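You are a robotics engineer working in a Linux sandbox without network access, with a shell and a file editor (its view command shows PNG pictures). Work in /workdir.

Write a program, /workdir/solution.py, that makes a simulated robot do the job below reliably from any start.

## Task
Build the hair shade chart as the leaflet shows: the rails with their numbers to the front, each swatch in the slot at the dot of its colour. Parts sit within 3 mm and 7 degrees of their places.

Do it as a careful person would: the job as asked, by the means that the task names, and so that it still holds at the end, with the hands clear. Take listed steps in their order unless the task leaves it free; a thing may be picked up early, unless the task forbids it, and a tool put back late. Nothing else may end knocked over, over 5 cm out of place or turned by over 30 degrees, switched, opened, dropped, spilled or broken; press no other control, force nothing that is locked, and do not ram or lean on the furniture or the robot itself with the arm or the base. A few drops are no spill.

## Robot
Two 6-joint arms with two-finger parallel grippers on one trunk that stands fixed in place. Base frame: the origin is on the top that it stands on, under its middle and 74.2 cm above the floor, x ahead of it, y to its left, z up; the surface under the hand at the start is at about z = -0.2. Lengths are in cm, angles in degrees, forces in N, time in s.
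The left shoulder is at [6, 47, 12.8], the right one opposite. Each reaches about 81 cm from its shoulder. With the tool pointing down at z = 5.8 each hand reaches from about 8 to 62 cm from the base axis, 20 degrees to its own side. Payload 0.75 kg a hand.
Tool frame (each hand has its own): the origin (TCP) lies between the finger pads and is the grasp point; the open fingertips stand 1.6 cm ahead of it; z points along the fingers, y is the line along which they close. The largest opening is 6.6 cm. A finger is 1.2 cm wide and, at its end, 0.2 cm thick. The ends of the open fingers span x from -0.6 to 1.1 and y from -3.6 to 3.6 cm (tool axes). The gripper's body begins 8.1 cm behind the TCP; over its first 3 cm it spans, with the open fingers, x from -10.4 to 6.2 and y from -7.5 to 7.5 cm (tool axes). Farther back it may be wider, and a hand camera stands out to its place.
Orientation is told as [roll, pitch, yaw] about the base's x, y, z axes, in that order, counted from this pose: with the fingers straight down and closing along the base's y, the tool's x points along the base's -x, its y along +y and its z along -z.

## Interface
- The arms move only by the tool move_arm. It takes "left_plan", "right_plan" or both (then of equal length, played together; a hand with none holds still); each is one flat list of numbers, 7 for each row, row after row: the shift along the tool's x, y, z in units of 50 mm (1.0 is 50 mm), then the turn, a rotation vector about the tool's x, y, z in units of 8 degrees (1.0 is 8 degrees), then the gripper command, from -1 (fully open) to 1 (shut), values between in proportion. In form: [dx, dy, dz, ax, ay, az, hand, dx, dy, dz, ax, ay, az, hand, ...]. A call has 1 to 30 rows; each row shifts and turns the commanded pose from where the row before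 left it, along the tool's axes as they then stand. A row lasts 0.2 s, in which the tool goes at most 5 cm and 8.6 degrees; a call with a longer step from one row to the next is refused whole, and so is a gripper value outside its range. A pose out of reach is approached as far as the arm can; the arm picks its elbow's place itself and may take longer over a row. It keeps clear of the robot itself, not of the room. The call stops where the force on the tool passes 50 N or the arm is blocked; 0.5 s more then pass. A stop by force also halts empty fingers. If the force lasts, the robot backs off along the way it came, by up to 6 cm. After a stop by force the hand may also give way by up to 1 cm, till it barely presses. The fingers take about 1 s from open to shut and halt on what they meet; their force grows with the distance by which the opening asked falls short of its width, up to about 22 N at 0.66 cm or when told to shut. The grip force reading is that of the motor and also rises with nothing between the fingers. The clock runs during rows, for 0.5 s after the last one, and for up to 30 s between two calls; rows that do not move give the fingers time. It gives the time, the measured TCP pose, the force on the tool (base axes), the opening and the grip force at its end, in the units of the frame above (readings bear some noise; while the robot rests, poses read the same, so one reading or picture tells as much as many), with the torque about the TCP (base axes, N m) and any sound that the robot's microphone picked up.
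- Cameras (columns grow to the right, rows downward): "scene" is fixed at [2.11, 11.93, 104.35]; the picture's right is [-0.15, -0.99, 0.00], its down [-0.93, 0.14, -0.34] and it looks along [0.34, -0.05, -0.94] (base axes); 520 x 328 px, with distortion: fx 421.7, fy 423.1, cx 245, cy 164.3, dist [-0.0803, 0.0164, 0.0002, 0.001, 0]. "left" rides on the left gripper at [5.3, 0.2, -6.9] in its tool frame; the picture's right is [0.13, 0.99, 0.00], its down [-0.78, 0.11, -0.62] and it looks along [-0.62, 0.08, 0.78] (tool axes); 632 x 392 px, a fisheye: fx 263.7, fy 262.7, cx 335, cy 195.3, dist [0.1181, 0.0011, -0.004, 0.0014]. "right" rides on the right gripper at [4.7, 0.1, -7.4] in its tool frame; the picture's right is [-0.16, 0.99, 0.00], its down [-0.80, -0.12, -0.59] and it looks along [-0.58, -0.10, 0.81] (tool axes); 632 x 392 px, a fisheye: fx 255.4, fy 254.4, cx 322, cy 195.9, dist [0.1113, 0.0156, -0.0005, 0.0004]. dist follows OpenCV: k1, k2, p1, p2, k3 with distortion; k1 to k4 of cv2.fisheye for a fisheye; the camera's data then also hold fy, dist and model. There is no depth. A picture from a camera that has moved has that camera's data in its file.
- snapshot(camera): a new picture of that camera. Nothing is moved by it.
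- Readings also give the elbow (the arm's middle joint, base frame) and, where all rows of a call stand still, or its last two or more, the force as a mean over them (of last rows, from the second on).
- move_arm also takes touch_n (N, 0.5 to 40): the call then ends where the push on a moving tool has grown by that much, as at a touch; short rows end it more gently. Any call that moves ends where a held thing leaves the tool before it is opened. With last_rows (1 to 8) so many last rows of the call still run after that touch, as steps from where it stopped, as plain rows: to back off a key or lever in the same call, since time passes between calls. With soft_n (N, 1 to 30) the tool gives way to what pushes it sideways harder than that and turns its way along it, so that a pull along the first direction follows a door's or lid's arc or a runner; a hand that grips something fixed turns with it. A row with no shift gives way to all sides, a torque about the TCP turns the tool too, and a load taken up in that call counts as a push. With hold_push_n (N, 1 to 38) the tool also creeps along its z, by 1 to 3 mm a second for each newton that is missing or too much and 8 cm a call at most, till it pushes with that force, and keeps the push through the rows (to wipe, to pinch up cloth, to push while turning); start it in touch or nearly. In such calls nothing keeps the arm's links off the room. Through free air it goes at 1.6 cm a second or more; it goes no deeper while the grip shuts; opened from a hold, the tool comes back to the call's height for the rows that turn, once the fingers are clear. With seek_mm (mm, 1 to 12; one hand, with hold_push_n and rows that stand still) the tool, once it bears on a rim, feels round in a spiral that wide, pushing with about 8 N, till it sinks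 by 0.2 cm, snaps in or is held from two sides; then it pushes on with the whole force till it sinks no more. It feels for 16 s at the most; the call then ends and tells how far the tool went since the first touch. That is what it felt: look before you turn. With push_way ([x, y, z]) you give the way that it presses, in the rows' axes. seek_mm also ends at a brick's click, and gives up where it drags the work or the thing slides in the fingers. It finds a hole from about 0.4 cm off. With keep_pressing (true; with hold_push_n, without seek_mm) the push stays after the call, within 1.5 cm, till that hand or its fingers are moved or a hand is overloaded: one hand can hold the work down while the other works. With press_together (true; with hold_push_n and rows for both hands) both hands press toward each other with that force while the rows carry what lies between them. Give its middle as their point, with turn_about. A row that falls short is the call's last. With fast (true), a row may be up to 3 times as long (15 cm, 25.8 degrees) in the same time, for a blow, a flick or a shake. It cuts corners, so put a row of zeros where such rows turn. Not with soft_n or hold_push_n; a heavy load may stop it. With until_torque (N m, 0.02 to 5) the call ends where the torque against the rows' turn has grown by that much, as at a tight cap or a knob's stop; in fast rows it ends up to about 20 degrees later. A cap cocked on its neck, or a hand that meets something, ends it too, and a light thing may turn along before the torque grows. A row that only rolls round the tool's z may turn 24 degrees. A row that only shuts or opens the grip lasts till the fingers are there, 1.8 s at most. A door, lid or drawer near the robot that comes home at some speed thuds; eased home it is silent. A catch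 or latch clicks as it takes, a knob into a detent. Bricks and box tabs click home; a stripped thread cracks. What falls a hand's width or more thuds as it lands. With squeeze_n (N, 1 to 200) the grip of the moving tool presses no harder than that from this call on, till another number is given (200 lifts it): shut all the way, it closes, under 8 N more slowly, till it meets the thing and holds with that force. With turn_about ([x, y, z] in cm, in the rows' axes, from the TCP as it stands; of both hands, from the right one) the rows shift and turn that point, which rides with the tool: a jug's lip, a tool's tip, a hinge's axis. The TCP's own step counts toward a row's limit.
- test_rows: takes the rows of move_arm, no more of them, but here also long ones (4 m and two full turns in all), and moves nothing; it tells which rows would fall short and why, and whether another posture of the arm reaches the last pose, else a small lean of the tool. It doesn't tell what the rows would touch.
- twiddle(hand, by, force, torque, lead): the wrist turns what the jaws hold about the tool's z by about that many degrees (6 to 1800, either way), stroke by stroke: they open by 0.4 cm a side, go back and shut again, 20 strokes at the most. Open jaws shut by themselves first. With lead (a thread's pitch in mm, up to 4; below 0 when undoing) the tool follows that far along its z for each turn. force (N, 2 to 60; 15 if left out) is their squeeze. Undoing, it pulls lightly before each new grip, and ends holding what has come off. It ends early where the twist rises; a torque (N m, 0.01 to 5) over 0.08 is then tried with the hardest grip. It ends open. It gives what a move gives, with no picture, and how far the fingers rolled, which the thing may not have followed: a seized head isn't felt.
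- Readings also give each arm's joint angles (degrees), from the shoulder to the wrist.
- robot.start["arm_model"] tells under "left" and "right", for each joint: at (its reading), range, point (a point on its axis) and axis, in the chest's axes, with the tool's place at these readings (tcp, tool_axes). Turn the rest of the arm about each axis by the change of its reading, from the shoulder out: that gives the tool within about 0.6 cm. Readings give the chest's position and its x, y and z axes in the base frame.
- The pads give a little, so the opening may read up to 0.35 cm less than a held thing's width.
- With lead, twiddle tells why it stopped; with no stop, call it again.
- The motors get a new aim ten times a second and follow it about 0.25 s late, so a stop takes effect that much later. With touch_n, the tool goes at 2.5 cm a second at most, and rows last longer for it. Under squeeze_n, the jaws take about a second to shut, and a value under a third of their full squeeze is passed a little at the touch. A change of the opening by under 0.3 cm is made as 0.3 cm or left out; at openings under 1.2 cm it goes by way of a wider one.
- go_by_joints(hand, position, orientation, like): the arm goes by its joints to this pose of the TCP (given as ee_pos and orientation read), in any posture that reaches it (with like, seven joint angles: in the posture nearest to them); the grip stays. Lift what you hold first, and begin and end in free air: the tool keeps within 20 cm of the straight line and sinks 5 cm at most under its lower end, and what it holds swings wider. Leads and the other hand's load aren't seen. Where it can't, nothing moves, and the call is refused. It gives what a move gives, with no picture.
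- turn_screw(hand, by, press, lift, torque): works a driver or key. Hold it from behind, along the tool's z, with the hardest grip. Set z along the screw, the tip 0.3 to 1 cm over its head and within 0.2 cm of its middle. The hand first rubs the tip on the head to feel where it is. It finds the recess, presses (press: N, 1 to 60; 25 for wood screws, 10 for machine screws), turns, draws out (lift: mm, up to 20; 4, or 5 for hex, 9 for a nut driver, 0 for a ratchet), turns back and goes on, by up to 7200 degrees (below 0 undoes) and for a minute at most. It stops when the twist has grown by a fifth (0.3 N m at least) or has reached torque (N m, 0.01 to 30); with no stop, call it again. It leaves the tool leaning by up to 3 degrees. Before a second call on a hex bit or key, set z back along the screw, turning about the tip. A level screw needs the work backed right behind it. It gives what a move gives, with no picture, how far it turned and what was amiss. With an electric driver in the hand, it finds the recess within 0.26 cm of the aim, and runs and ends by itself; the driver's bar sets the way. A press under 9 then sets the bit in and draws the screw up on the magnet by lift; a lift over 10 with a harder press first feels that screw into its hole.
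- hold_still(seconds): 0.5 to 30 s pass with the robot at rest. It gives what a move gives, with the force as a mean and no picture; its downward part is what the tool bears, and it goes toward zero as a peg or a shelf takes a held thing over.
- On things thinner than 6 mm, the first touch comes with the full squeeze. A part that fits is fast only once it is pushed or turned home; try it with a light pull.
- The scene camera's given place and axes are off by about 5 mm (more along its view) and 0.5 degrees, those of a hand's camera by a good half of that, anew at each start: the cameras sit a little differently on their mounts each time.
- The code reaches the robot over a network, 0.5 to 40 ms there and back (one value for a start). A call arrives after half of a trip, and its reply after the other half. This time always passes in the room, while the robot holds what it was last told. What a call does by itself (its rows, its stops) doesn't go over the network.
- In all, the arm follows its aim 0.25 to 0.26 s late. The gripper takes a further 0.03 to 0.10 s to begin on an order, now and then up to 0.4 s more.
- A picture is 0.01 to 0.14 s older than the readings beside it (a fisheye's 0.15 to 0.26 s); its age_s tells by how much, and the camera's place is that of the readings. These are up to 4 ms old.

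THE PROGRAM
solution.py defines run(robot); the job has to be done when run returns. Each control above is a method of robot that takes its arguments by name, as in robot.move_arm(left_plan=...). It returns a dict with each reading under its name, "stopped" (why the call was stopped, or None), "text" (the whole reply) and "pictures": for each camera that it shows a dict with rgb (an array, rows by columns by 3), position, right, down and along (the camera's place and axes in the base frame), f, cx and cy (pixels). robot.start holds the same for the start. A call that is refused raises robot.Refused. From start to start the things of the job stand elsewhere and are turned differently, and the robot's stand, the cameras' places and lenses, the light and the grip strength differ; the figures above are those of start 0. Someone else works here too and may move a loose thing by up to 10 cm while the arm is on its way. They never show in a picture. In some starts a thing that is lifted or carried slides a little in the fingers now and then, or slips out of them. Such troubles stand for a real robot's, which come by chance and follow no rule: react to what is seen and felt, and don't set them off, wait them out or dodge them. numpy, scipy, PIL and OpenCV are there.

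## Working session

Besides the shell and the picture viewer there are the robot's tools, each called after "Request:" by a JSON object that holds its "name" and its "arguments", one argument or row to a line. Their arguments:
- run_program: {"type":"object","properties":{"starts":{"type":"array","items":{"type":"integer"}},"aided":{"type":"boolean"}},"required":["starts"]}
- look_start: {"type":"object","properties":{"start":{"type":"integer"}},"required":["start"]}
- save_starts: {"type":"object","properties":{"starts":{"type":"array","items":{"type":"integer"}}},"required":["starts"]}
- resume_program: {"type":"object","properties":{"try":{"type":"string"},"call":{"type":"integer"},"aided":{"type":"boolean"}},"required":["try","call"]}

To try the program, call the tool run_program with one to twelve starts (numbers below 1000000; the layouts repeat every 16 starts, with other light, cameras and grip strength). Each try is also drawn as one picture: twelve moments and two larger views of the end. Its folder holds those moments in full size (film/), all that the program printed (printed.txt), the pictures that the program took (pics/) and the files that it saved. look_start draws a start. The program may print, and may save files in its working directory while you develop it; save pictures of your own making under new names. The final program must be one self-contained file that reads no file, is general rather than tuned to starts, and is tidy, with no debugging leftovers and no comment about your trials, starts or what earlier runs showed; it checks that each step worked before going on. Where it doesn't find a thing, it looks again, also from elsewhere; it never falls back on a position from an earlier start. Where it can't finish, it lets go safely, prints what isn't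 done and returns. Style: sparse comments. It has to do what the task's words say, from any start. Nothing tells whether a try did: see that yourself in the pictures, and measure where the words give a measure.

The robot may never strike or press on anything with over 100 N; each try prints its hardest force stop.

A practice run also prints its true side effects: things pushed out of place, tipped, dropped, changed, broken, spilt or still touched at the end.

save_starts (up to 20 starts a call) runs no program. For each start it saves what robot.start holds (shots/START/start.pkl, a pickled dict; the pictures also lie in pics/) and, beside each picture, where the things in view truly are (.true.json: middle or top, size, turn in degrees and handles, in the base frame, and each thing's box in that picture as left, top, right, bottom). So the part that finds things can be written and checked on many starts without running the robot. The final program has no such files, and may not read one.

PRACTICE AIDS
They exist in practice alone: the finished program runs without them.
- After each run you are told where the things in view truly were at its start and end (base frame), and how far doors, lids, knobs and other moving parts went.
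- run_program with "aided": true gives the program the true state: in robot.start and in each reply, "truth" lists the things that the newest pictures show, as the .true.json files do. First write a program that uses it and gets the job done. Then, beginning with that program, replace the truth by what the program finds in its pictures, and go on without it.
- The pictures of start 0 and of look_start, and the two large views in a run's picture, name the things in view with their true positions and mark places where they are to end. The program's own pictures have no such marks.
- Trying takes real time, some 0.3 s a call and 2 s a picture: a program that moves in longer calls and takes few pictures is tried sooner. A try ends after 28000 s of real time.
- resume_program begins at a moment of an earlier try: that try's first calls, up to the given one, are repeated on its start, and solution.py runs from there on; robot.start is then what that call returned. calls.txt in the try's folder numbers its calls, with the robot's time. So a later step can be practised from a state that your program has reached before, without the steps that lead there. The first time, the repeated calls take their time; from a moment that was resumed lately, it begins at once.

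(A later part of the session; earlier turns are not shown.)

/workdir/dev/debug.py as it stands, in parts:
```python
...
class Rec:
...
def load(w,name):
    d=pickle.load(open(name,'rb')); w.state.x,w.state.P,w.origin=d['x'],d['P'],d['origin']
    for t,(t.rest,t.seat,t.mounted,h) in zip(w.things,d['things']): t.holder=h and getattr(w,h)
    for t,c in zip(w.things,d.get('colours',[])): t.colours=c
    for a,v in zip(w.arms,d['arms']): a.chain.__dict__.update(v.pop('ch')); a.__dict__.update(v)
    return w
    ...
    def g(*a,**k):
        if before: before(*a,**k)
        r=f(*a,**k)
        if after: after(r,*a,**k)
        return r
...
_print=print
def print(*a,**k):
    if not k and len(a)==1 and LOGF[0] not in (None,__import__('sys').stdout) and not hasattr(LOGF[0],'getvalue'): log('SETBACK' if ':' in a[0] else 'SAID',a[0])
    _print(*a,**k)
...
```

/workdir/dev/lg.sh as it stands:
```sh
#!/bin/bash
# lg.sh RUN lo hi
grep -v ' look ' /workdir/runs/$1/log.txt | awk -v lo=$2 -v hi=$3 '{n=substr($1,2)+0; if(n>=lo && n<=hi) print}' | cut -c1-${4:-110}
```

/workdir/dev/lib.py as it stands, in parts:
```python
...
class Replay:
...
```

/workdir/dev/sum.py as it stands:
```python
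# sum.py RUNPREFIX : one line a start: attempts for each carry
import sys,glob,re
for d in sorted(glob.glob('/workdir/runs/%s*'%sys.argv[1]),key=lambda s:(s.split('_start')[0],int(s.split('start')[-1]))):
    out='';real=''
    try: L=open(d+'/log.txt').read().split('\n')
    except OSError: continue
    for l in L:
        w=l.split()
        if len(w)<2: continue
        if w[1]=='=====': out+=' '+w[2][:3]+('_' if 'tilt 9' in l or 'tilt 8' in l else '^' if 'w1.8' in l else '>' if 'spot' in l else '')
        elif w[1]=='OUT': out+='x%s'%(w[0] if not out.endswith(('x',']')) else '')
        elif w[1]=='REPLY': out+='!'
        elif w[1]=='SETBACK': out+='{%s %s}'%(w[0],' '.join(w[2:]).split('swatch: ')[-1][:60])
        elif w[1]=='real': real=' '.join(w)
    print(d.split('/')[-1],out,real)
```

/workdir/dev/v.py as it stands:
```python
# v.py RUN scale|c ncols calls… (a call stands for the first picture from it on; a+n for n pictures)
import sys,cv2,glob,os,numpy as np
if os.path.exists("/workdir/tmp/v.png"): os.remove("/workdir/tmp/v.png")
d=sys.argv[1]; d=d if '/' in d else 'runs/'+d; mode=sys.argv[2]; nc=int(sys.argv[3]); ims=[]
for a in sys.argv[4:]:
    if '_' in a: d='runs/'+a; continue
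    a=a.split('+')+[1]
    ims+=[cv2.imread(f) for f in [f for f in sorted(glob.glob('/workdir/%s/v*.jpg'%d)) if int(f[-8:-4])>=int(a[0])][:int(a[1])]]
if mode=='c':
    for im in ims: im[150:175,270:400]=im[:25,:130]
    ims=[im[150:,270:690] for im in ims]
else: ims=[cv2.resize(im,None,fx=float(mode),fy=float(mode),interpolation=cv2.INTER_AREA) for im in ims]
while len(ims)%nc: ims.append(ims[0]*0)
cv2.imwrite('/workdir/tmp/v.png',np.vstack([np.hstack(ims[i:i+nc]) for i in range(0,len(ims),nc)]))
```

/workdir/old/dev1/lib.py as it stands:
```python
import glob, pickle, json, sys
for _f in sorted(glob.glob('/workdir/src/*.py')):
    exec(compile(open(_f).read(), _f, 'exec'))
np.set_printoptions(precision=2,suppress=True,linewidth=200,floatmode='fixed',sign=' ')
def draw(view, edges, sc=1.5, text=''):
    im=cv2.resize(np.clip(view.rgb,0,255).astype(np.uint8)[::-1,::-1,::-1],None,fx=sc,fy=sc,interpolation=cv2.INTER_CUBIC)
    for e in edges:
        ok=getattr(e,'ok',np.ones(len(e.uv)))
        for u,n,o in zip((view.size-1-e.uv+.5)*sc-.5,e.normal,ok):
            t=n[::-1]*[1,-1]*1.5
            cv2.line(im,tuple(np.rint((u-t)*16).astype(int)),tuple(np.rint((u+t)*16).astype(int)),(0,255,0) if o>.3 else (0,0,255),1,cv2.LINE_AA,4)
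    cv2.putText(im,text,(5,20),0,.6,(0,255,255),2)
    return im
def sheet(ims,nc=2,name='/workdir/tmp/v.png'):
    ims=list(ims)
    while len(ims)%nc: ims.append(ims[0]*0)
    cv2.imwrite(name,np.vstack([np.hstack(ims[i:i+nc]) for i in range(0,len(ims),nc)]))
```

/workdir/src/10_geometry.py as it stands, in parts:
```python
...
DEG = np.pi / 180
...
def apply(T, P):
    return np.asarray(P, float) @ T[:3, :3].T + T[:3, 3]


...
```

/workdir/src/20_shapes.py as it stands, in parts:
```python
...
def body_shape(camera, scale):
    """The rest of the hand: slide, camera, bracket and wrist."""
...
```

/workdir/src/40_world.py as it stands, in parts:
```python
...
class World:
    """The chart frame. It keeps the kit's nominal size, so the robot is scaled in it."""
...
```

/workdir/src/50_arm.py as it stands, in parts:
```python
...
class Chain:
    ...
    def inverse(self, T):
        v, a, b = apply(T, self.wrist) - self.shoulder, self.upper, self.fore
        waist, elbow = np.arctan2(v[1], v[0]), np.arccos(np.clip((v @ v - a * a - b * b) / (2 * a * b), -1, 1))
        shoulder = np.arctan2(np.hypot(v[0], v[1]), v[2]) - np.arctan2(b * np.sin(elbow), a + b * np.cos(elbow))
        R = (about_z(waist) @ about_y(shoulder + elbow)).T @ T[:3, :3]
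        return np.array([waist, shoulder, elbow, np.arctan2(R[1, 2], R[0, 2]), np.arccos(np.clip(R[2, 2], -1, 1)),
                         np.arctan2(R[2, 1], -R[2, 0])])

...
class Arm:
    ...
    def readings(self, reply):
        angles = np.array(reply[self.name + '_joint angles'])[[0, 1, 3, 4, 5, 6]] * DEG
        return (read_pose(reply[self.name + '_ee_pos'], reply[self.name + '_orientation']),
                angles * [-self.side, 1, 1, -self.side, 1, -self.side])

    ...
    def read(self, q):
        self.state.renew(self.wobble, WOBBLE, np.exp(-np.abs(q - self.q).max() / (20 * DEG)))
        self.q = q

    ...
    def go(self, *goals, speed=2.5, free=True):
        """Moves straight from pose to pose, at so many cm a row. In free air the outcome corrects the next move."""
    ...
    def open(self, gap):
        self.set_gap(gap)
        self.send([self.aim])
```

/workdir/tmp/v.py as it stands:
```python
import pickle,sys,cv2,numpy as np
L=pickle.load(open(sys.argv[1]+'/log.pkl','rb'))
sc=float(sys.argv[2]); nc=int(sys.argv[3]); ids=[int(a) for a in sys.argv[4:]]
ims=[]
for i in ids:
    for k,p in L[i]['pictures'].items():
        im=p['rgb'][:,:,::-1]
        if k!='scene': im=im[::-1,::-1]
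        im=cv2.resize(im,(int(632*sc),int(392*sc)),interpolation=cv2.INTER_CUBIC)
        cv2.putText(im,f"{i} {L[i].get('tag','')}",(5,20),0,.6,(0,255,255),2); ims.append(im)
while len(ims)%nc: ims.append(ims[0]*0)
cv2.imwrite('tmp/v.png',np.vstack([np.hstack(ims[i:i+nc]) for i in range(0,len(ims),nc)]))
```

```bash
cd /workdir && python3 dev/sum.py 029 && grep -v "  go " runs/029_start165/log.txt | awk '{n=substr($1,2)+0; if(n>=28 && n<=150) print}' | cut -c1-150 | head -70
```

```text
029_start160  hea nat warx[112] coo tea> tea blu> blu pur> pur grex[296] gre!{[322] injected} gre_ gre^ gre ora> ora{[436] injected} ora red> red yel{[529] injected} yel^ yel{[567] the yellow swatch is not where it was} yel>!!!!{[589] the fingers missed it} yel^ yel pin cre bla> bla bro gol bei whi [821] real 2261 cpu 136 mb 570
029_start161  hea nat war{[102] warm rail: the warm rail is not where it was} war coo tea> tea{[190] injected} tea^! tea blu> blux[278] pur> pur{[324] injected} pur> pur gre{[397] injected} gre ora> ora red> red yel pin cre bla bro gol bei whi{[892] Not in place: green swatch} [892] real 2696 cpu 280 mb 823
029_start162  hea natx[78] war coo pur> pur{[176] injected} pur blu tea> tea gre gre{[305] injected} gre redx[349]x ora{[390] injected} ora_ ora^ ora yel pin cre bla bro gol bei whi [639] real 1958 cpu 100 mb 531
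029_start163  hea nat war coo pur blux[191] tea{[216] injected} tea_ tea^ teax[284] grex[312] gre red{[356] injected} ora yel pin cre bla{[512] injected} bla_ bla^!! bla bro gol bei whi red^{[701] the red swatch is not where it was}{[735] Not in place: red swatch} [735] real 2183 cpu 186 mb 635
029_start164  hea!{[46] header sign: stopped in row 5 (left hand): the held thing le} war coox[279] pur blu tea grex[373] gre{[398] injected} red ora{[443] injected} yel pin!{[539] stopped in row 6 (right hand): the held thing left the tool;} pin^ pin cre ora>{[756] the orange swatch is not where it was}{[1032] Not in place: header sign, natural rail, black swatch, brown} [1032] real 4302 cpu 1339 mb 1172
029_start165  hea{[38] header sign: the header sign is not where it was} hea{[53] header sign: the header sign is not where it was} hea{[68] header sign: the header sign is not where it was} hea{[83] header sign: the header sign is not where it was} hea{[98] header sign: the header sign is not where it was} hea{[113] header sign: the header sign is not where it was} hea{[128] header sign: the header sign is not where it was} hea nat war coo blu> blu!{[272] injected} blu^ blu pur> pur tea grex[409] gre!{[433] injected} gre_ gre^! gre!!!!!!{[498] the fingers missed it}!!!!!!!!!!{[528] the hand is blocked}!!!!{[533] the hand is blocked}!!!!!!!!!{[549] the hand is blocked}!!!!!!! gre!!!{[572] stopped in row 21 (right hand): the force on the tool change} gre red> red{[626] injected} red^ red ora yel pin cre bla bro gol bei whi [910] real 2691 cpu 310 mb 565
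[28] look right stand 0.95
[30] look right stand 0.97
[31] ===== header sign left c0.9 [0.0, 0.0, 8.7] w0.5 sp2.0 lean 25 cam 1 roll 0 
[36] look left stand 0.84
[38] SETBACK header sign: the header sign is not where it was
[38] SEARCH header sign [ 12.41  29.05]
[41] look left stand 0.88
[43] look left stand 0.89 bench 0.39/202
[45] look left stand 0.97
[47] look left stand 0.91 bench 0.47/264
[49] look left stand 0.91 bench 0.48/234
[49] FOUND [12.36 29.05 -0.02 -0.51 -0.10 -0.21]
[49] ===== header sign left c0.9 [0.0, 0.0, 8.7] w0.5 sp2.0 lean 25 cam 1 roll 0 
[51] look left stand 0.78
[53] SETBACK header sign: the header sign is not where it was
[53] SEARCH header sign [ 12.36  29.05]
[56] look left stand 0.91
[58] look left stand 0.92
[60] look left stand 0.96
[62] look left stand 0.91 bench 0.45/266
[64] look left stand 0.91 bench 0.37/235
[64] FOUND [12.36 29.07 -0.03 -0.44 -0.03 -0.23]
[64] ===== header sign left c0.9 [0.0, 0.0, 8.7] w0.5 sp2.0 lean 25 cam 1 roll 0 
[66] look left stand 0.82
[68] SETBACK header sign: the header sign is not where it was
[68] SEARCH header sign [ 12.36  29.02]
[71] look left stand 0.88 bench 0.48/170
[73] look left stand 0.91 bench 0.44/202
[75] look left stand 0.96 bench 0.46/194
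[77] look left stand 0.91 bench 0.43/266
[79] look left stand 0.93 bench 0.42/234
[79] FOUND [12.36 29.05 -0.04 -0.50 -0.06 -0.22]
[79] ===== header sign left c0.9 [0.0, 0.0, 8.7] w0.5 sp2.0 lean 25 cam 1 roll 0 
[81] look left stand 0.82 bench 0.45/132
[83] SETBACK header sign: the header sign is not where it was
[83] SEARCH header sign [ 12.36  29.07]
[86] look left stand 0.89
[88] look left stand 0.92
[90] look left stand 0.96 bench 0.43/193
[92] look left stand 0.92
[94] look left stand 0.91 bench 0.46/234
[94] FOUND [12.36 29.03 -0.00 -0.63 -0.09 -0.20]
[94] ===== header sign left c0.9 [0.0, 0.0, 8.7] w0.5 sp2.0 lean 25 cam 1 roll 0 
[96] look left stand 0.72 bench 0.50/132
[98] SETBACK header sign: the header sign is not where it was
[98] SEARCH header sign [ 12.36  29.11]
[101] look left stand 0.85 bench 0.29/174
[103] look left stand 0.91
[105] look left stand 0.96
[107] look left stand 0.91
[109] look left stand 0.92
[109] FOUND [12.38 29.02 -0.01 -0.86 -0.22 -0.31]
[109] ===== header sign left c0.9 [0.0, 0.0, 8.7] w0.5 sp2.0 lean 25 cam 1 roll 0 
[111] look left stand 0.82 bench 0.48/141
[113] SETBACK header sign: the header sign is not where it was
[113] SEARCH header sign [ 12.39  29.16]
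[116] look left stand 0.86 bench 0.35/170
[118] look left stand 0.91
[120] look left stand 0.96 bench 0.44/194
[122] look left stand 0.91
[124] look left stand 0.92 bench 0.41/231
[124] FOUND [12.38 29.07 -0.06 -0.62 -0.05 -0.33]
[124] ===== header sign left c0.9 [0.0, 0.0, 8.7] w0.5 sp2.0 lean 25 cam 1 roll 0 
[126] look left stand 0.78 bench 0.41/132
[128] SETBACK header sign: the header sign is not where it was
[128] SEARCH header sign [ 12.37  29.01]
[131] look left stand 0.89
[133] look left stand 0.92
[135] look left stand 0.96 bench 0.45/194
[137] look left stand 0.92
```

```bash
cd /workdir && awk '{n=substr($1,2)+0; if(n>=28 && n<=75) print}' runs/029_start164/log.txt | cut -c1-190 | head -50
```

```text
[28] look right stand 0.93
[30] look right stand 0.96
[31] ===== header sign left c0.8 [0.0, 0.0, 8.7] w0.5 sp2.0 lean 25 cam 1 roll 0 
[36] look left stand 0.77 bench 0.47/155
[37]   go [-0.02  0.06  0.03] [-0.2, -0.8, 0.6]
[38]   go [-0.05 -0.07 -0.06] [0.3, 0.1, 0.5]
[39]   go [ 0.03 -0.09  0.00] [-0.9, -0.5, 0.7]
[41] look left stand 0.70 bench 0.18/68
[42]   go [-0.04  0.12 -0.26] [0.3, 0.9, -2.9]
[43] look left stand 0.69 bench 0.40/108 header 0.85/81
[43] watch 0.41 0.85 [-0.04  0.00  0.13 -0.45  1.57 -0.41]
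[44] REPLY move_arm stopped in row 5 (left hand): the held thing left the tool; the commanded pose is now the measured one stopped in row 5 (left hand): the held thing left the tool; the com
[46]   go [-0.04  0.07 -0.20] [0.7, 0.3, -2.4]
[46] SETBACK header sign: stopped in row 5 (left hand): the held thing left the tool; the commanded pose is now the measured one
[46] SEARCH header sign [ 10.24  30.80]
[49] look left stand 0.96 natural 0.25/227
[51] look left stand 0.96 natural 0.25/225
[53] look left stand 0.95 natural 0.26/198
[55] look left stand 0.90 natural 0.24/200
[57] look left stand 0.93 natural 0.33/167
[57] final natural LOST 0.29 [ 0.18  0.02  0.11  0.66  1.12 -1.25] alt 0.28 [-1.18  0.22  0.50] st [ 0.05 -0.02 -0.04]
[59] look left stand 0.88
[61] look left stand 0.97
[63] look left stand 0.98
[65] look left stand 0.93
[67] look left stand 0.93
[69] look left stand 0.76
[71] look left stand 0.82
[73] look left stand 0.81
[75] look left stand 0.90
```

```bash
cd /workdir && python3 dev/v.py 029_start165 0.75 2 36 51 && cp tmp/v.png tmp/v1.png && python3 dev/v.py 029_start164 0.5 3 43 49 51 53 55 57; python3 - <<'E'
import pickle
L=pickle.load(open('/workdir/runs/029_start165/looks.pkl','rb'))
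for n in (36,51,66,81,96,111,126,141): print(n,L[n]['things']['header sign'][2:])
E
```

```text
36 (np.float64(0.6549904698385257), np.float64(66.38680797079667))
51 (np.float64(0.6667261657570087), np.float64(67.53299067571159))
66 (np.float64(0.6710935232663645), np.float64(67.4847422140954))
81 (np.float64(0.6355392540525958), np.float64(67.5362149667345))
96 (np.float64(0.6867478953391464), np.float64(67.60406598262433))
111 (np.float64(0.6807423989649862), np.float64(67.60456958038404))
126 (np.float64(0.6129005273180979), np.float64(66.54376964778625))
141 (np.float64(0.7282848818969266), np.float64(67.54361717297618))
```

View /workdir/tmp/v1.png

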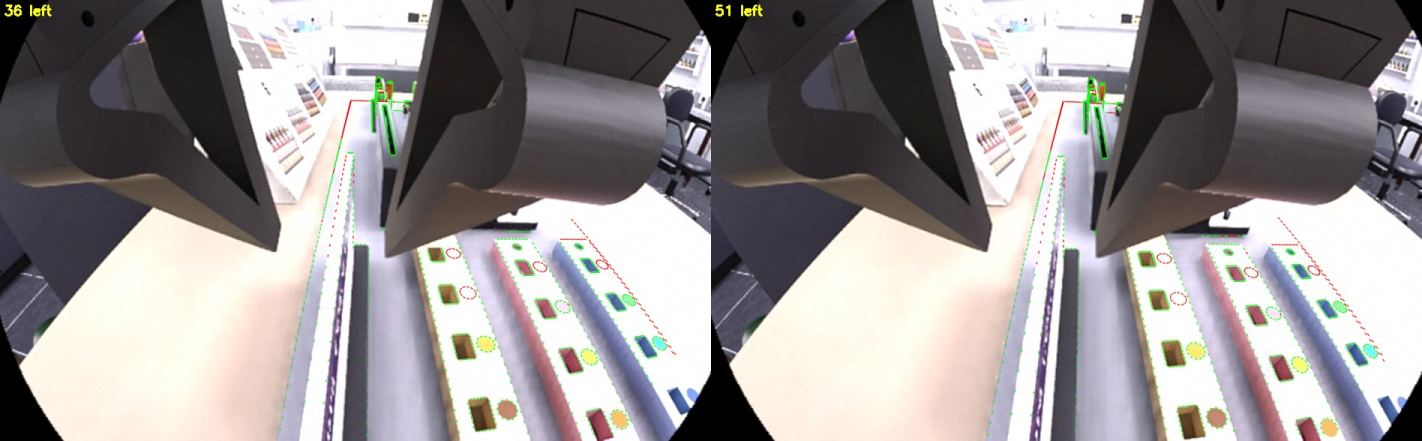

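View /workdir/tmp/v.png

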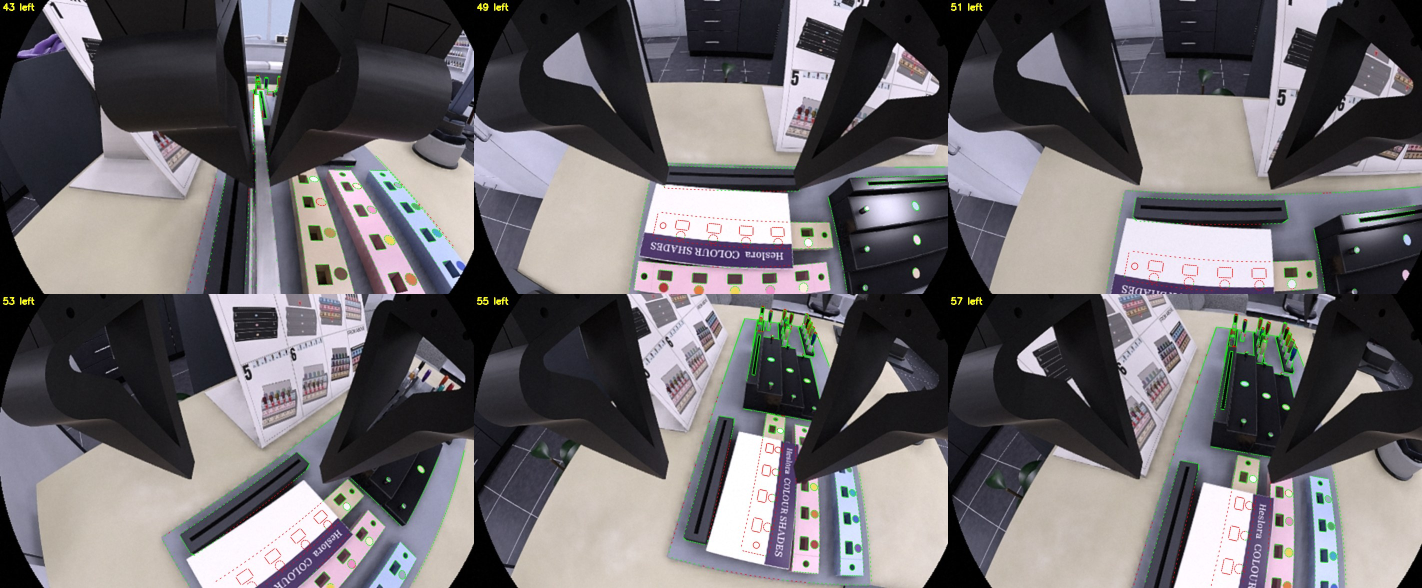

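```bash
cd /workdir && bash dev/lg.sh 029_start165 462 505 250 | cut -c1-230 | head -44; echo; bash dev/lg.sh 029_start160 560 592 230
```

```text
[463]   go [ 0.10  0.05 -0.03] [0.2, 0.3, -2.0]
[465] placed grey AWAY 0.68 [ 0.08 -0.02  0.04  0.31 -1.07 -1.80] alt 0.47 [-0.86  0.01  0.79] st [ 0.03 -0.02 -0.03]
[465] ===== grey swatch left c-0.2 [0.1, 0.0, 1.5] w1.8 sp1.3 lean 42 cam 1 roll 0 spot [-11.50  -2.00   0.00] tilt 0
[471]   go [-0.04 -0.05  0.06] [-0.8, -0.1, 0.8]
[472]   go [ 0.00  0.03 -0.07] [-1.0, -0.5, 1.4]
[473]   go [ 0.10  0.08  0.01] [-0.4, 0.6, 1.5]
[476]   go [-0.17 -0.11 -0.04] [0.5, -0.6, -1.8]
[477] watch 1.67 0.66 [-0.00 -0.03  0.05 -1.01  0.06  0.07]
[480] watch 1.67 0.83 [-0.00 -0.05  0.03 -0.76  0.18 -0.01]
[481]   go [ 0.00  0.01  0.02] [-0.4, 0.4, 1.8]
[482]   go [ 0.03 -0.12  0.10] [-0.2, 1.7, 0.8]
[484] REPLY move_arm None left hand out of reach, approached as far as the arm can: row 1 (row 1: the arm would meet the robot's body; short by 0.6 cm and 0.0 degrees)
[484]   go [ 2.27  0.00 -0.07] [0.4, 2.0, 1.0]
[486] placed grey AWAY 0.50 [ 0.08 -0.16 -0.04 -0.09 -0.21  3.78] alt 0.44 [ 0.53 -0.13  2.25] st [ 0.03 -0.02 -0.03]
[486] ===== grey swatch right c1.6 [0.0, 0.0, 2.1] w1.2 sp0.6 lean 10 cam 1 roll 7 
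[487] REPLY move_arm None left hand out of reach, approached as far as the arm can: row 1 (row 1: the arm would meet the robot's body; short by 1.1 cm and 1.0 degrees)
[491] REPLY move_arm None right hand out of reach, approached as far as the arm can: row 17 (row 17: the arm would meet the other arm; short by 1.4 cm and 0.0 degrees)
[493] REPLY move_arm None right hand out of reach, approached as far as the arm can: row 3 (row 3: the arm would meet the other arm; short by 0.3 cm and 0.0 degrees)
[493]   go [-0.18  0.31  6.16] [0.9, 1.7, 11.3]
[494] REPLY move_arm None right hand out of reach, approached as far as the arm can: row 4 (row 4: the arm would meet the other arm; short by 0.4 cm and 0.0 degrees)
[494]   go [-0.19  0.31 10.41] [1.3, 1.3, 11.0]
[495] REPLY move_arm None right hand out of reach, approached as far as the arm can: row 4 (row 4: the arm would meet the other arm; short by 0.3 cm and 0.0 degrees)
[495]   go [-0.19  0.32 11.41] [0.9, 1.4, 11.4]
[496] REPLY move_arm None the left wrist leant on something, up to 11 N
[498]   go [-0.02 -0.12 -0.78] [-1.9, -5.0, -2.5]
[498] SETBACK grey swatch: the fingers missed it
[498] SEARCH grey swatch [-11.39  -2.14]
[499] REPLY move_arm None left hand out of reach, approached as far as the arm can: row 4 (row 4: the arm would meet the other arm; short by 1.0 cm and 0.0 degrees)
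[500] REPLY move_arm None left hand out of reach, approached as far as the arm can: row 1 (row 1: the arm would meet the other arm; short by 0.1 cm and 4.0 degrees)
[504] REPLY move_arm None right hand out of reach, approached as far as the arm can: row 18 (row 18: the arm would meet the other arm; short by 1.4 cm and 0.0 degrees)

[560] placed yellow AWAY 0.31 [-0.44  0.05  0.48  1.82 -6.66  6.31] alt 0.51 [-0.44  0.05  0.48] st [ 0.00 -0.04 -0.04]
[560] ===== yellow swatch left c-0.6 [0.0, 0.0, 2.1] w1.2 sp1.0 lean 10 cam 1 roll 0 
[567]   go [-0.07  0.03 -0.14] [0.9, 0.2, -1.7]
[567] SETBACK yellow swatch: the yellow swatch is not where it was
[567] SEARCH yellow swatch [-11.94  -1.95]
[580] FOUND [ -12.73   -1.89    0.90 -131.04  -20.71  109.70]
[580] ===== yellow swatch right c1.6 [0.2, 0.0, 5.5] w2.5 sp1.3 lean -14 cam 1 roll 0 spot [-11.50  -2.00   0.00] tilt 0
[582] REPLY move_arm None right hand out of reach, approached as far as the arm can: row 3 (row 3: the arm would meet the robot's body; short by 1.6 cm and 0.0 degrees)
[584] REPLY move_arm None right hand out of reach, approached as far as the arm can: row 4 (row 4: the arm would meet the robot's body; short by 0.7 cm and 0.0 degrees)
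[584]   go [ 0.14 -0.08  2.48] [0.9, -4.8, 4.3]
[585] REPLY move_arm None right hand out of reach, approached as far as the arm can: row 2 (row 2: the arm would meet the robot's body; short by 0.3 cm and 0.0 degrees)
[585]   go [ 0.03 -0.26  3.20] [0.5, -4.2, 3.5]
[586] REPLY move_arm None right hand out of reach, approached as far as the arm can: row 2 (row 2: the arm would meet the robot's body; short by 0.4 cm and 0.0 degrees)
[586]   go [-0.06 -0.38  3.71] [0.7, -4.4, 4.3]
[589]   go [-0.35  0.06 -0.38] [-0.7, 0.7, -1.7]
[589] SETBACK yellow swatch: the fingers missed it
[589] SEARCH yellow swatch [-12.74  -1.90]
```

```bash
cd /workdir && grep -H "REPLY" runs/01[3-9]*/log.txt runs/02*/log.txt | sed 's/runs\///; s/\/log.txt:/ /' | python3 -c "
import sys,re,collections
c=collections.defaultdict(list)
for l in sys.stdin:
    p=l.split(); t=re.sub(r'[-0-9.]+','#',' '.join(p[4:]))[:150].replace('left','X').replace('right','X')
    c[t].append(p[0][:3]+'/'+p[0][9:]+p[1])
for t,v in c.items(): print(len(v),t,'|',' '.join(v[:7]))
"
```

```text
7 None the X tool went since the first touch: [#, #, #] | 015/12[161] 015/12[167] 015/3[172] 015/5[164] 015/5[170] 015/7[192] 015/7[204]
5 stopped in row # (X hand): it sank and bears again, or is held from two sides; the commanded pose is now the measured one the X tool went sinc | 015/12[173] 015/3[160] 015/3[166] 015/5[158] 015/7[198]
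3 stopped in row # (X hand): the force on the tool changed by as much as was asked; the commanded pose now lies on the row's line, as far along as t | 017/11[273] 028/157[783] 028/157[793]
10 stopped in row # (X hand): the held thing X the tool; the commanded pose is now the measured one stopped in row # (X hand): the held thing le | 018/108[121] 019/110[71] 019/110[212] 019/112[138] 022/124[102] 022/124[306] 027/152[94]
7 None heard: thud | 021/120[172] 022/125[207] 022/127[163] 028/156[455] 029/160[320] 029/165[270] 029/165[431]
2 stopped in row # (X hand): the force on the tool passed its limit at # N (the readings are from after the stop); the commanded pose is now the meas | 021/121[236] 021/123[226]
106 None stops so far: #, the hardest at # N | 021/121[237] 021/121[238] 021/121[239] 021/121[242] 021/121[243] 021/121[244] 021/121[246]
3 stopped in row # (X hand): the force on the tool changed by as much as was asked; the commanded pose now lies on the row's line, as far along as th | 021/121[241] 021/121[306] 028/156[713]
2 stopped in row # (X hand): the held thing X the tool; the commanded pose is now the measured one stopped in row # (X hand): the held thing  | 027/149[293] 029/164[537]
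7 None X hand out of reach, approached as far as the arm can: row # (row #: joint # at its end (# is at the shoulder); short by # cm and # degrees) | 028/156[284] 028/156[285] 028/156[779] 028/156[780] 028/158[829] 029/163[552] 029/165[554]
8 None X hand out of reach, approached as far as the arm can: row # (row #: the arm would meet the robot's body; short by # cm and # degrees) | 029/160[582] 029/160[584] 029/160[585] 029/160[586] 029/161[220] 029/163[554] 029/165[484]
33 None X hand out of reach, approached as far as the arm can: row # (row #: the arm would meet the other arm; short by # cm and # degrees) | 029/165[491] 029/165[493] 029/165[494] 029/165[495] 029/165[499] 029/165[500] 029/165[504]
1 None the X wrist leant on something, up to # N | 029/165[496]
1 None X hand out of reach, approached as far as the arm can: row # (row #: the arm is stretched; short by # cm and # degrees) | 029/165[537]
1 None X hand out of reach, approached as far as the arm can: row # (row #: the arm would meet the other arm; short by # cm and # degrees) | the lef | 029/165[538]
1 stopped in row # (X hand): the force on the tool changed by as much as was asked (hand on the other arm); the commanded pose now lies on the row's | 029/165[570]
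```

View /workdir/runs/029_start164/film.png

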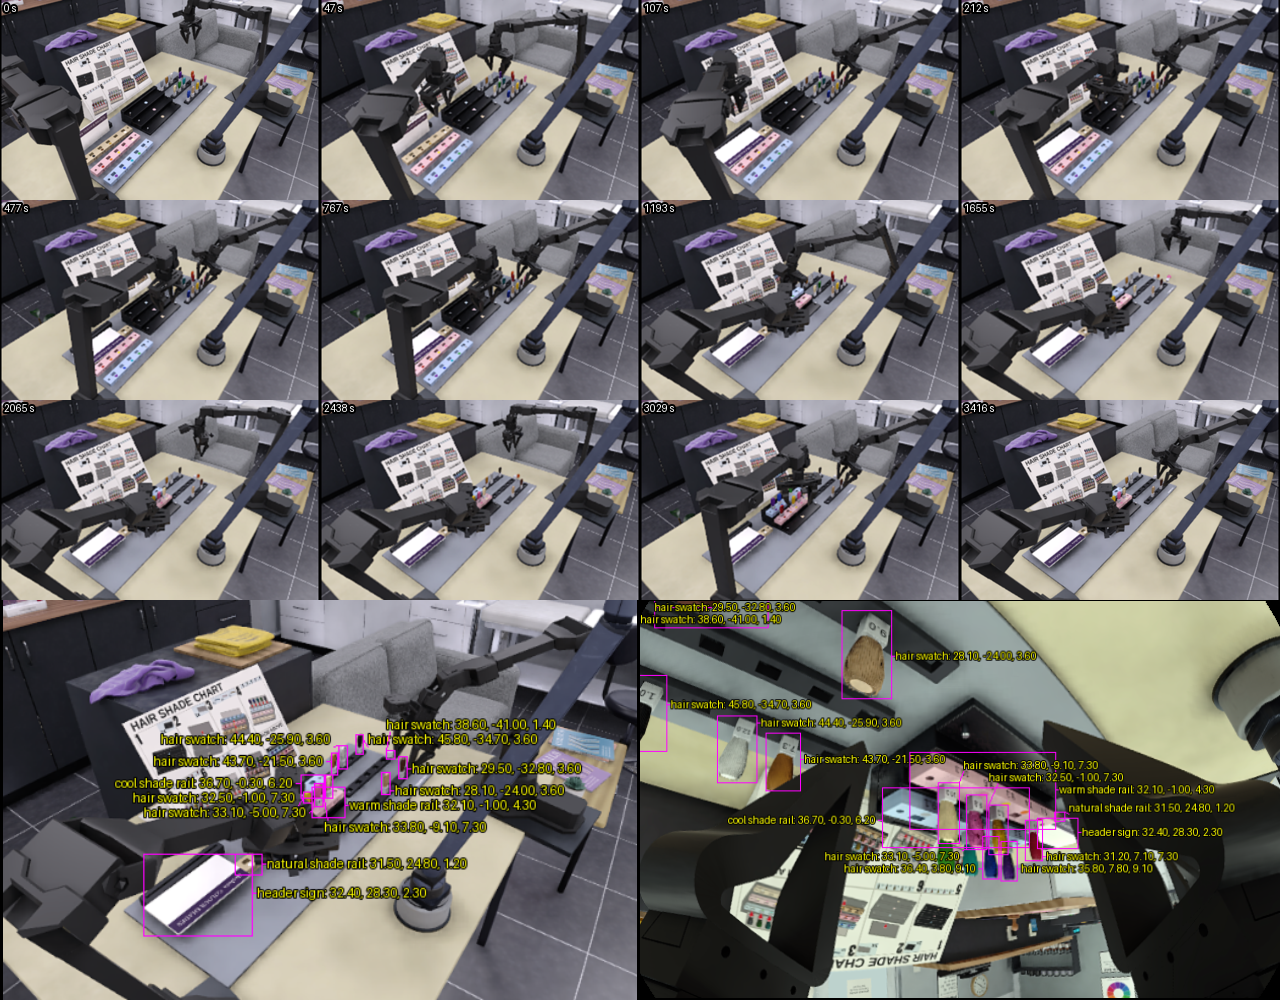

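```bash
cd /workdir && cat > tmp/t.py <<'E'
exec(open('/workdir/dev/lib.py').read())
for run,calls in (('029_start160',(582,584,585,586)),('029_start161',(220,)),('029_start163',(552,554)),('029_start165',(484,487,554)),('028_start156',(284,285)),('028_start158',(829,))):
    rep=Replay(run); w=World(rep)
    _print(run,rep.start['pictures']['scene']['position'])
    for c in calls:
        n,k,r=rep.tape[c]; a=w.left if 'left_plan' in k else w.right
        T,_=a.readings(r); B=body_shape(a.mount[:3,3],1)
        P=[apply(T,f) for f in B.frames]
        _print(c,a.name,'body' if 'body' in r['text'] else 'joint',T[:3,3],'wrist',apply(T,a.chain.wrist),'elbow',r[a.name+'_elbow'],(a.chain.inverse(T)/DEG).round().astype(int),[p[p[:,0].argmin()].round().astype(int).tolist() for p in P[1:3]])
E
OMP_NUM_THREADS=1 python3 tmp/t.py
```

```text
029_start160 [ -34.20 -163.75  124.87]
582 right body [ 15.93   5.52   5.83] wrist [ 8.13 -0.55 23.19] elbow [6.9, -27.5, 36.29] [ 87  40  76 -30  48 -79] [[14, 4, 15], [0, 3, 15]]
584 right body [ 16.19   5.74   5.31] wrist [ 8.36 -0.39 22.64] elbow [7.0, -27.18, 36.11] [ 87  40  76 -31  47 -79] [[14, 4, 15], [1, 4, 14]]
585 right body [ 16.20   5.74   5.31] wrist [ 8.37 -0.39 22.64] elbow [7.0, -27.18, 36.11] [ 87  40  76 -31  47 -79] [[14, 4, 15], [1, 4, 14]]
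586 right body [ 16.20   5.74   5.31] wrist [ 8.37 -0.39 22.64] elbow [7.0, -27.18, 36.11] [ 87  40  76 -31  47 -79] [[14, 4, 15], [1, 4, 14]]
029_start161 [-33.64  77.34 100.04]
220 right body [ 21.02   5.64   2.12] wrist [  6.28   4.26  15.53] elbow [6.11, -21.91, 30.29] [ 90  55  64 -53  67 -71] [[15, 6, 10], [3, 6, 4]]
029_start163 [-15.33  47.72  86.91]
552 right joint [21.84 -7.32 13.41] wrist [ 18.95   6.54  27.50] elbow [11.89, -22.51, 30.09] [ 76  55  40 -22 125 -31] [[19, -2, 22], [16, 10, 16]]
554 right body [ 6.36 -3.37 12.88] wrist [ 0.29 -4.65 31.87] elbow [4.1, -33.22, 40.0] [ 98  27  79 -19  74  72] [[-2, -6, 20], [2, -1, 27]]
029_start165 [-25.38 -45.95  64.17]
484 left body [ 21.35   3.63   1.96] wrist [  6.88   5.27  15.64] elbow [6.39, 27.21, 36.09] [-89  40  93  59  57  55] [[16, 4, 11], [3, 2, 4]]
487 left body [ 21.34   3.66   1.96] wrist [  6.87   5.27  15.64] elbow [6.39, 27.21, 36.09] [-89  40  93  59  58  55] [[16, 4, 11], [3, 2, 4]]
554 right joint [ 18.90   0.28  28.80] wrist [19.48 -0.19 48.76] elbow [12.59, -24.0, 31.9] [  74   51    4    2  123  110] [[14, 3, 36], [19, -3, 39]]
028_start156 [   7.73    1.11  105.07]
284 right joint [22.31 -5.84 14.01] wrist [ 18.91   7.16  28.80] elbow [11.89, -22.0, 29.4] [ 77  57  34 -23 125 146] [[19, 5, 16], [18, 2, 26]]
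285 right joint [22.43 -5.91 14.29] wrist [ 18.57   7.22  28.85] elbow [11.81, -22.0, 29.38] [ 77  57  34 -24 126 138] [[18, 5, 17], [18, 1, 26]]
028_start158 [-32.61  94.51 138.49]
829 left joint [ 49.13  28.78  19.90] wrist [ 54.14  22.80  38.28] elbow [28.19, 35.8, 30.61] [-27  54  21  11 126  74] [[50, 29, 28], [48, 16, 27]]
```

```bash
cd /workdir && bash dev/lg.sh 029_start160 540 560 150; echo; bash dev/lg.sh 029_start163 354 358 150; grep -E "SEARCH|FOUND|===== red|SETBACK" runs/029_start163/log.txt | tail -9 | cut -c1-150; grep -E "SEARCH|FOUND|DROP" runs/029_start161/log.txt | tail -7;  grep -E "SEARCH (or|gr)|FOUND \[|DROP|===== or" runs/029_start164/log.txt | cut -c1-150
cat > tmp/t.py <<'E'
import pickle,glob,numpy as np
m=[]
for f in glob.glob('/workdir/runs/02[47]*/go.pkl'):
    G=pickle.load(open(f,'rb')); m.append((max(g['got'][4] for g in G if g.get('speed',9)<1)*57.3,max(g['got'][4] for g in G if 'got' in g)*57.3))
print(np.round(m).T)
E
python3 tmp/t.py; python3 dev/v.py 029_start163 0.5 3 359 361 363 365 367 699; cp tmp/v.png tmp/v1.png;  python3 dev/v.py 029_start161 0.5 3 400+6
```

```text
[541] final black AWAY 0.30 [-0.10  0.00  0.08 -0.12 12.72 -0.17] alt 0.62 [-0.20  0.02  0.44] st [-0.00 -0.04 -0.03]
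[541] FOUND [ -6.78 -24.06   0.90  -1.88  80.96  -0.46]
[541] ===== yellow swatch right c1.2 [0.1, 0.0, 1.5] w1.8 sp1.3 lean -42 cam 1 roll 0 spot [-11.50  -2.00   0.00] tilt 0
[545]   go [ 0.04 -0.04  0.06] [0.4, 0.5, 1.9]
[546]   go [-0.10  0.12 -0.12] [0.1, 0.5, 1.6]
[547]   go [ 0.07 -0.11  0.00] [-0.2, -0.7, 1.5]
[550]   go [ 0.15  0.13  0.04] [-0.3, 0.8, -1.6]
[551] watch 1.68 0.71 [-0.02 -0.07  0.11 -0.42  0.83 -0.94]
[554] watch 1.68 0.74 [-0.03 -0.04  0.01  0.44  0.96 -0.93]
[555]   go [ 0.02  0.07  0.14] [-0.3, -3.9, 0.6]
[556]   go [-0.03 -0.07 -0.07] [-0.2, 0.3, 0.6]
[558]   go [-0.00 -0.13 -0.16] [0.4, 2.7, -0.2]
[560] placed yellow AWAY 0.31 [-0.44  0.05  0.48  1.82 -6.66  6.31] alt 0.51 [-0.44  0.05  0.48] st [ 0.00 -0.04 -0.04]
[560] ===== yellow swatch left c-0.6 [0.0, 0.0, 2.1] w1.2 sp1.0 lean 10 cam 1 roll 0 

[356]   go [ 0.11  0.18 -0.23] [0.4, -1.2, -2.3]
[356] SETBACK red swatch: injected
[356] SEARCH red swatch [ -2.33 -11.40]
[512] SEARCH black swatch [ -1.63 -26.63]
[523] FOUND [ -4.06 -25.90   0.62 -70.24  69.41  71.29]
[676] SEARCH red swatch [ -2.33 -11.40]
[696] FOUND [ -3.71 -15.37   0.95  20.37  79.79  -4.28]
[696] ===== red swatch right c0.7 [0.1, 0.0, 1.5] w1.8 sp1.3 lean -42 cam -1 roll 0 spot [-11.50  -2.00   0.00] tilt 0
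[701] SETBACK red swatch: the red swatch is not where it was
[701] SEARCH red swatch [ -3.67 -14.80]
[713] FOUND [ -3.70 -15.23   1.01 -33.98  88.56 -47.87]
[735] SETBACK Not in place: red swatch
[394] DROP at row 16 of 30
[397] SEARCH green swatch [ -1.92 -13.22]
[460] FOUND False
[740] SEARCH green swatch [ -1.92 -13.22]
[802] FOUND False
[816] SEARCH green swatch [ -1.92 -13.22]
[878] FOUND False
[395] DROP at row 7 of 13
[398] SEARCH grey swatch [  6.46 -11.19]
[409] FOUND [  8.86 -15.78   1.55 -30.37 108.72   3.77]
[431] ===== orange swatch right c-0.5 [0.0, 0.0, 2.1] w1.2 sp0.6 lean 10 cam 1 roll 0 
[440] DROP at row 5 of 30
[443] SEARCH orange swatch [ -0.10 -34.52]
[550] FOUND [ -6.81 -44.89  -0.18  65.66  64.27 -52.06]
[751] ===== orange swatch right c1.6 [0.2, 0.0, 5.5] w2.5 sp1.3 lean -14 cam 1 roll 0 spot [-11.50  -2.00   0.00] tilt 0
[756] SEARCH orange swatch [  0.33 -40.46]
[958] SEARCH orange swatch [  0.33 -40.46]
[[ 87.  97.  91.  93.  91.  97.  92.  96.  93.  89.  88.  90.  91.  92.
   87.  96.]
 [ 91.  97.  93.  94.  93. 106.  94.  98. 104.  95.  89.  93.  93. 107.
   92.  96.]]
```

View /workdir/tmp/v1.png

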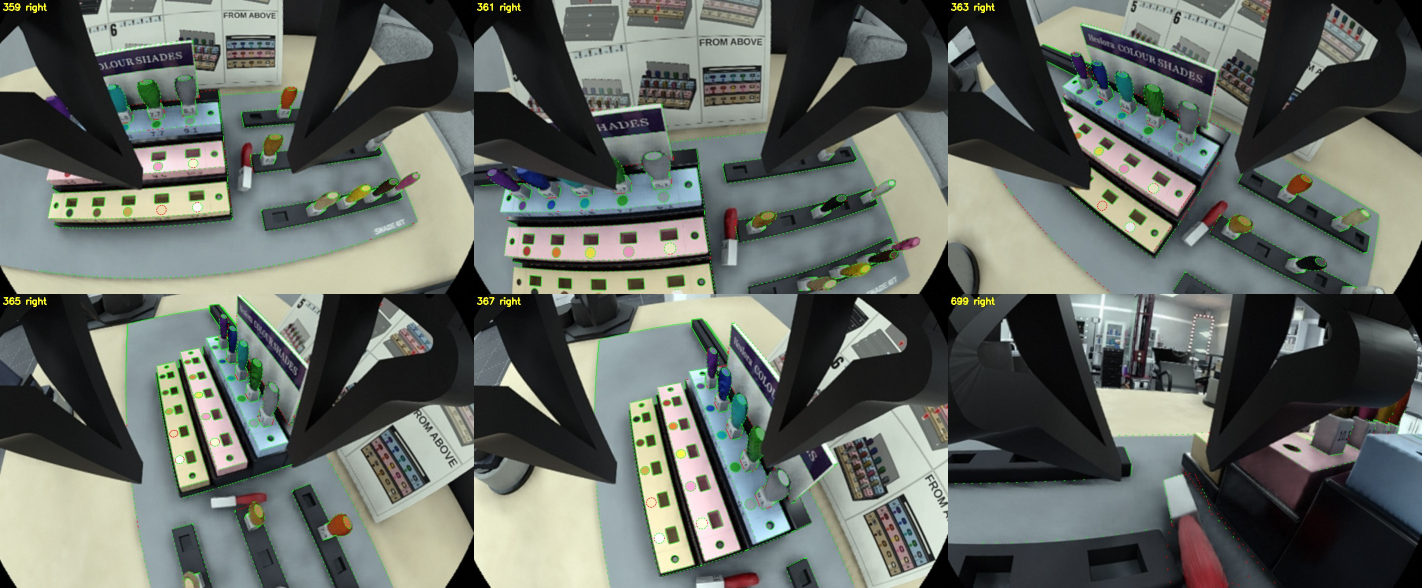

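View /workdir/tmp/v.png

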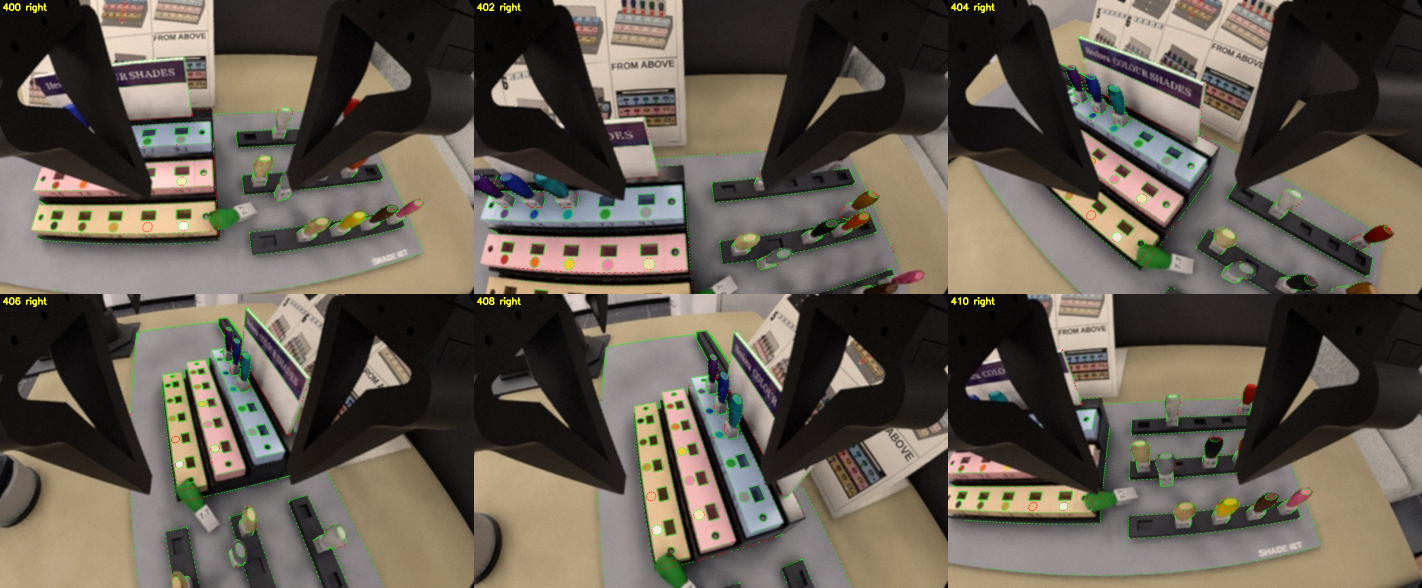

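```bash
cd /workdir && python3 dev/v.py 029_start160 0.5 3 551 554 559 560 565 572; cp tmp/v.png tmp/v1.png; python3 dev/v.py 029_start164 0.5 3 401 405 446 450 454 754
```

```text
(no output)
```

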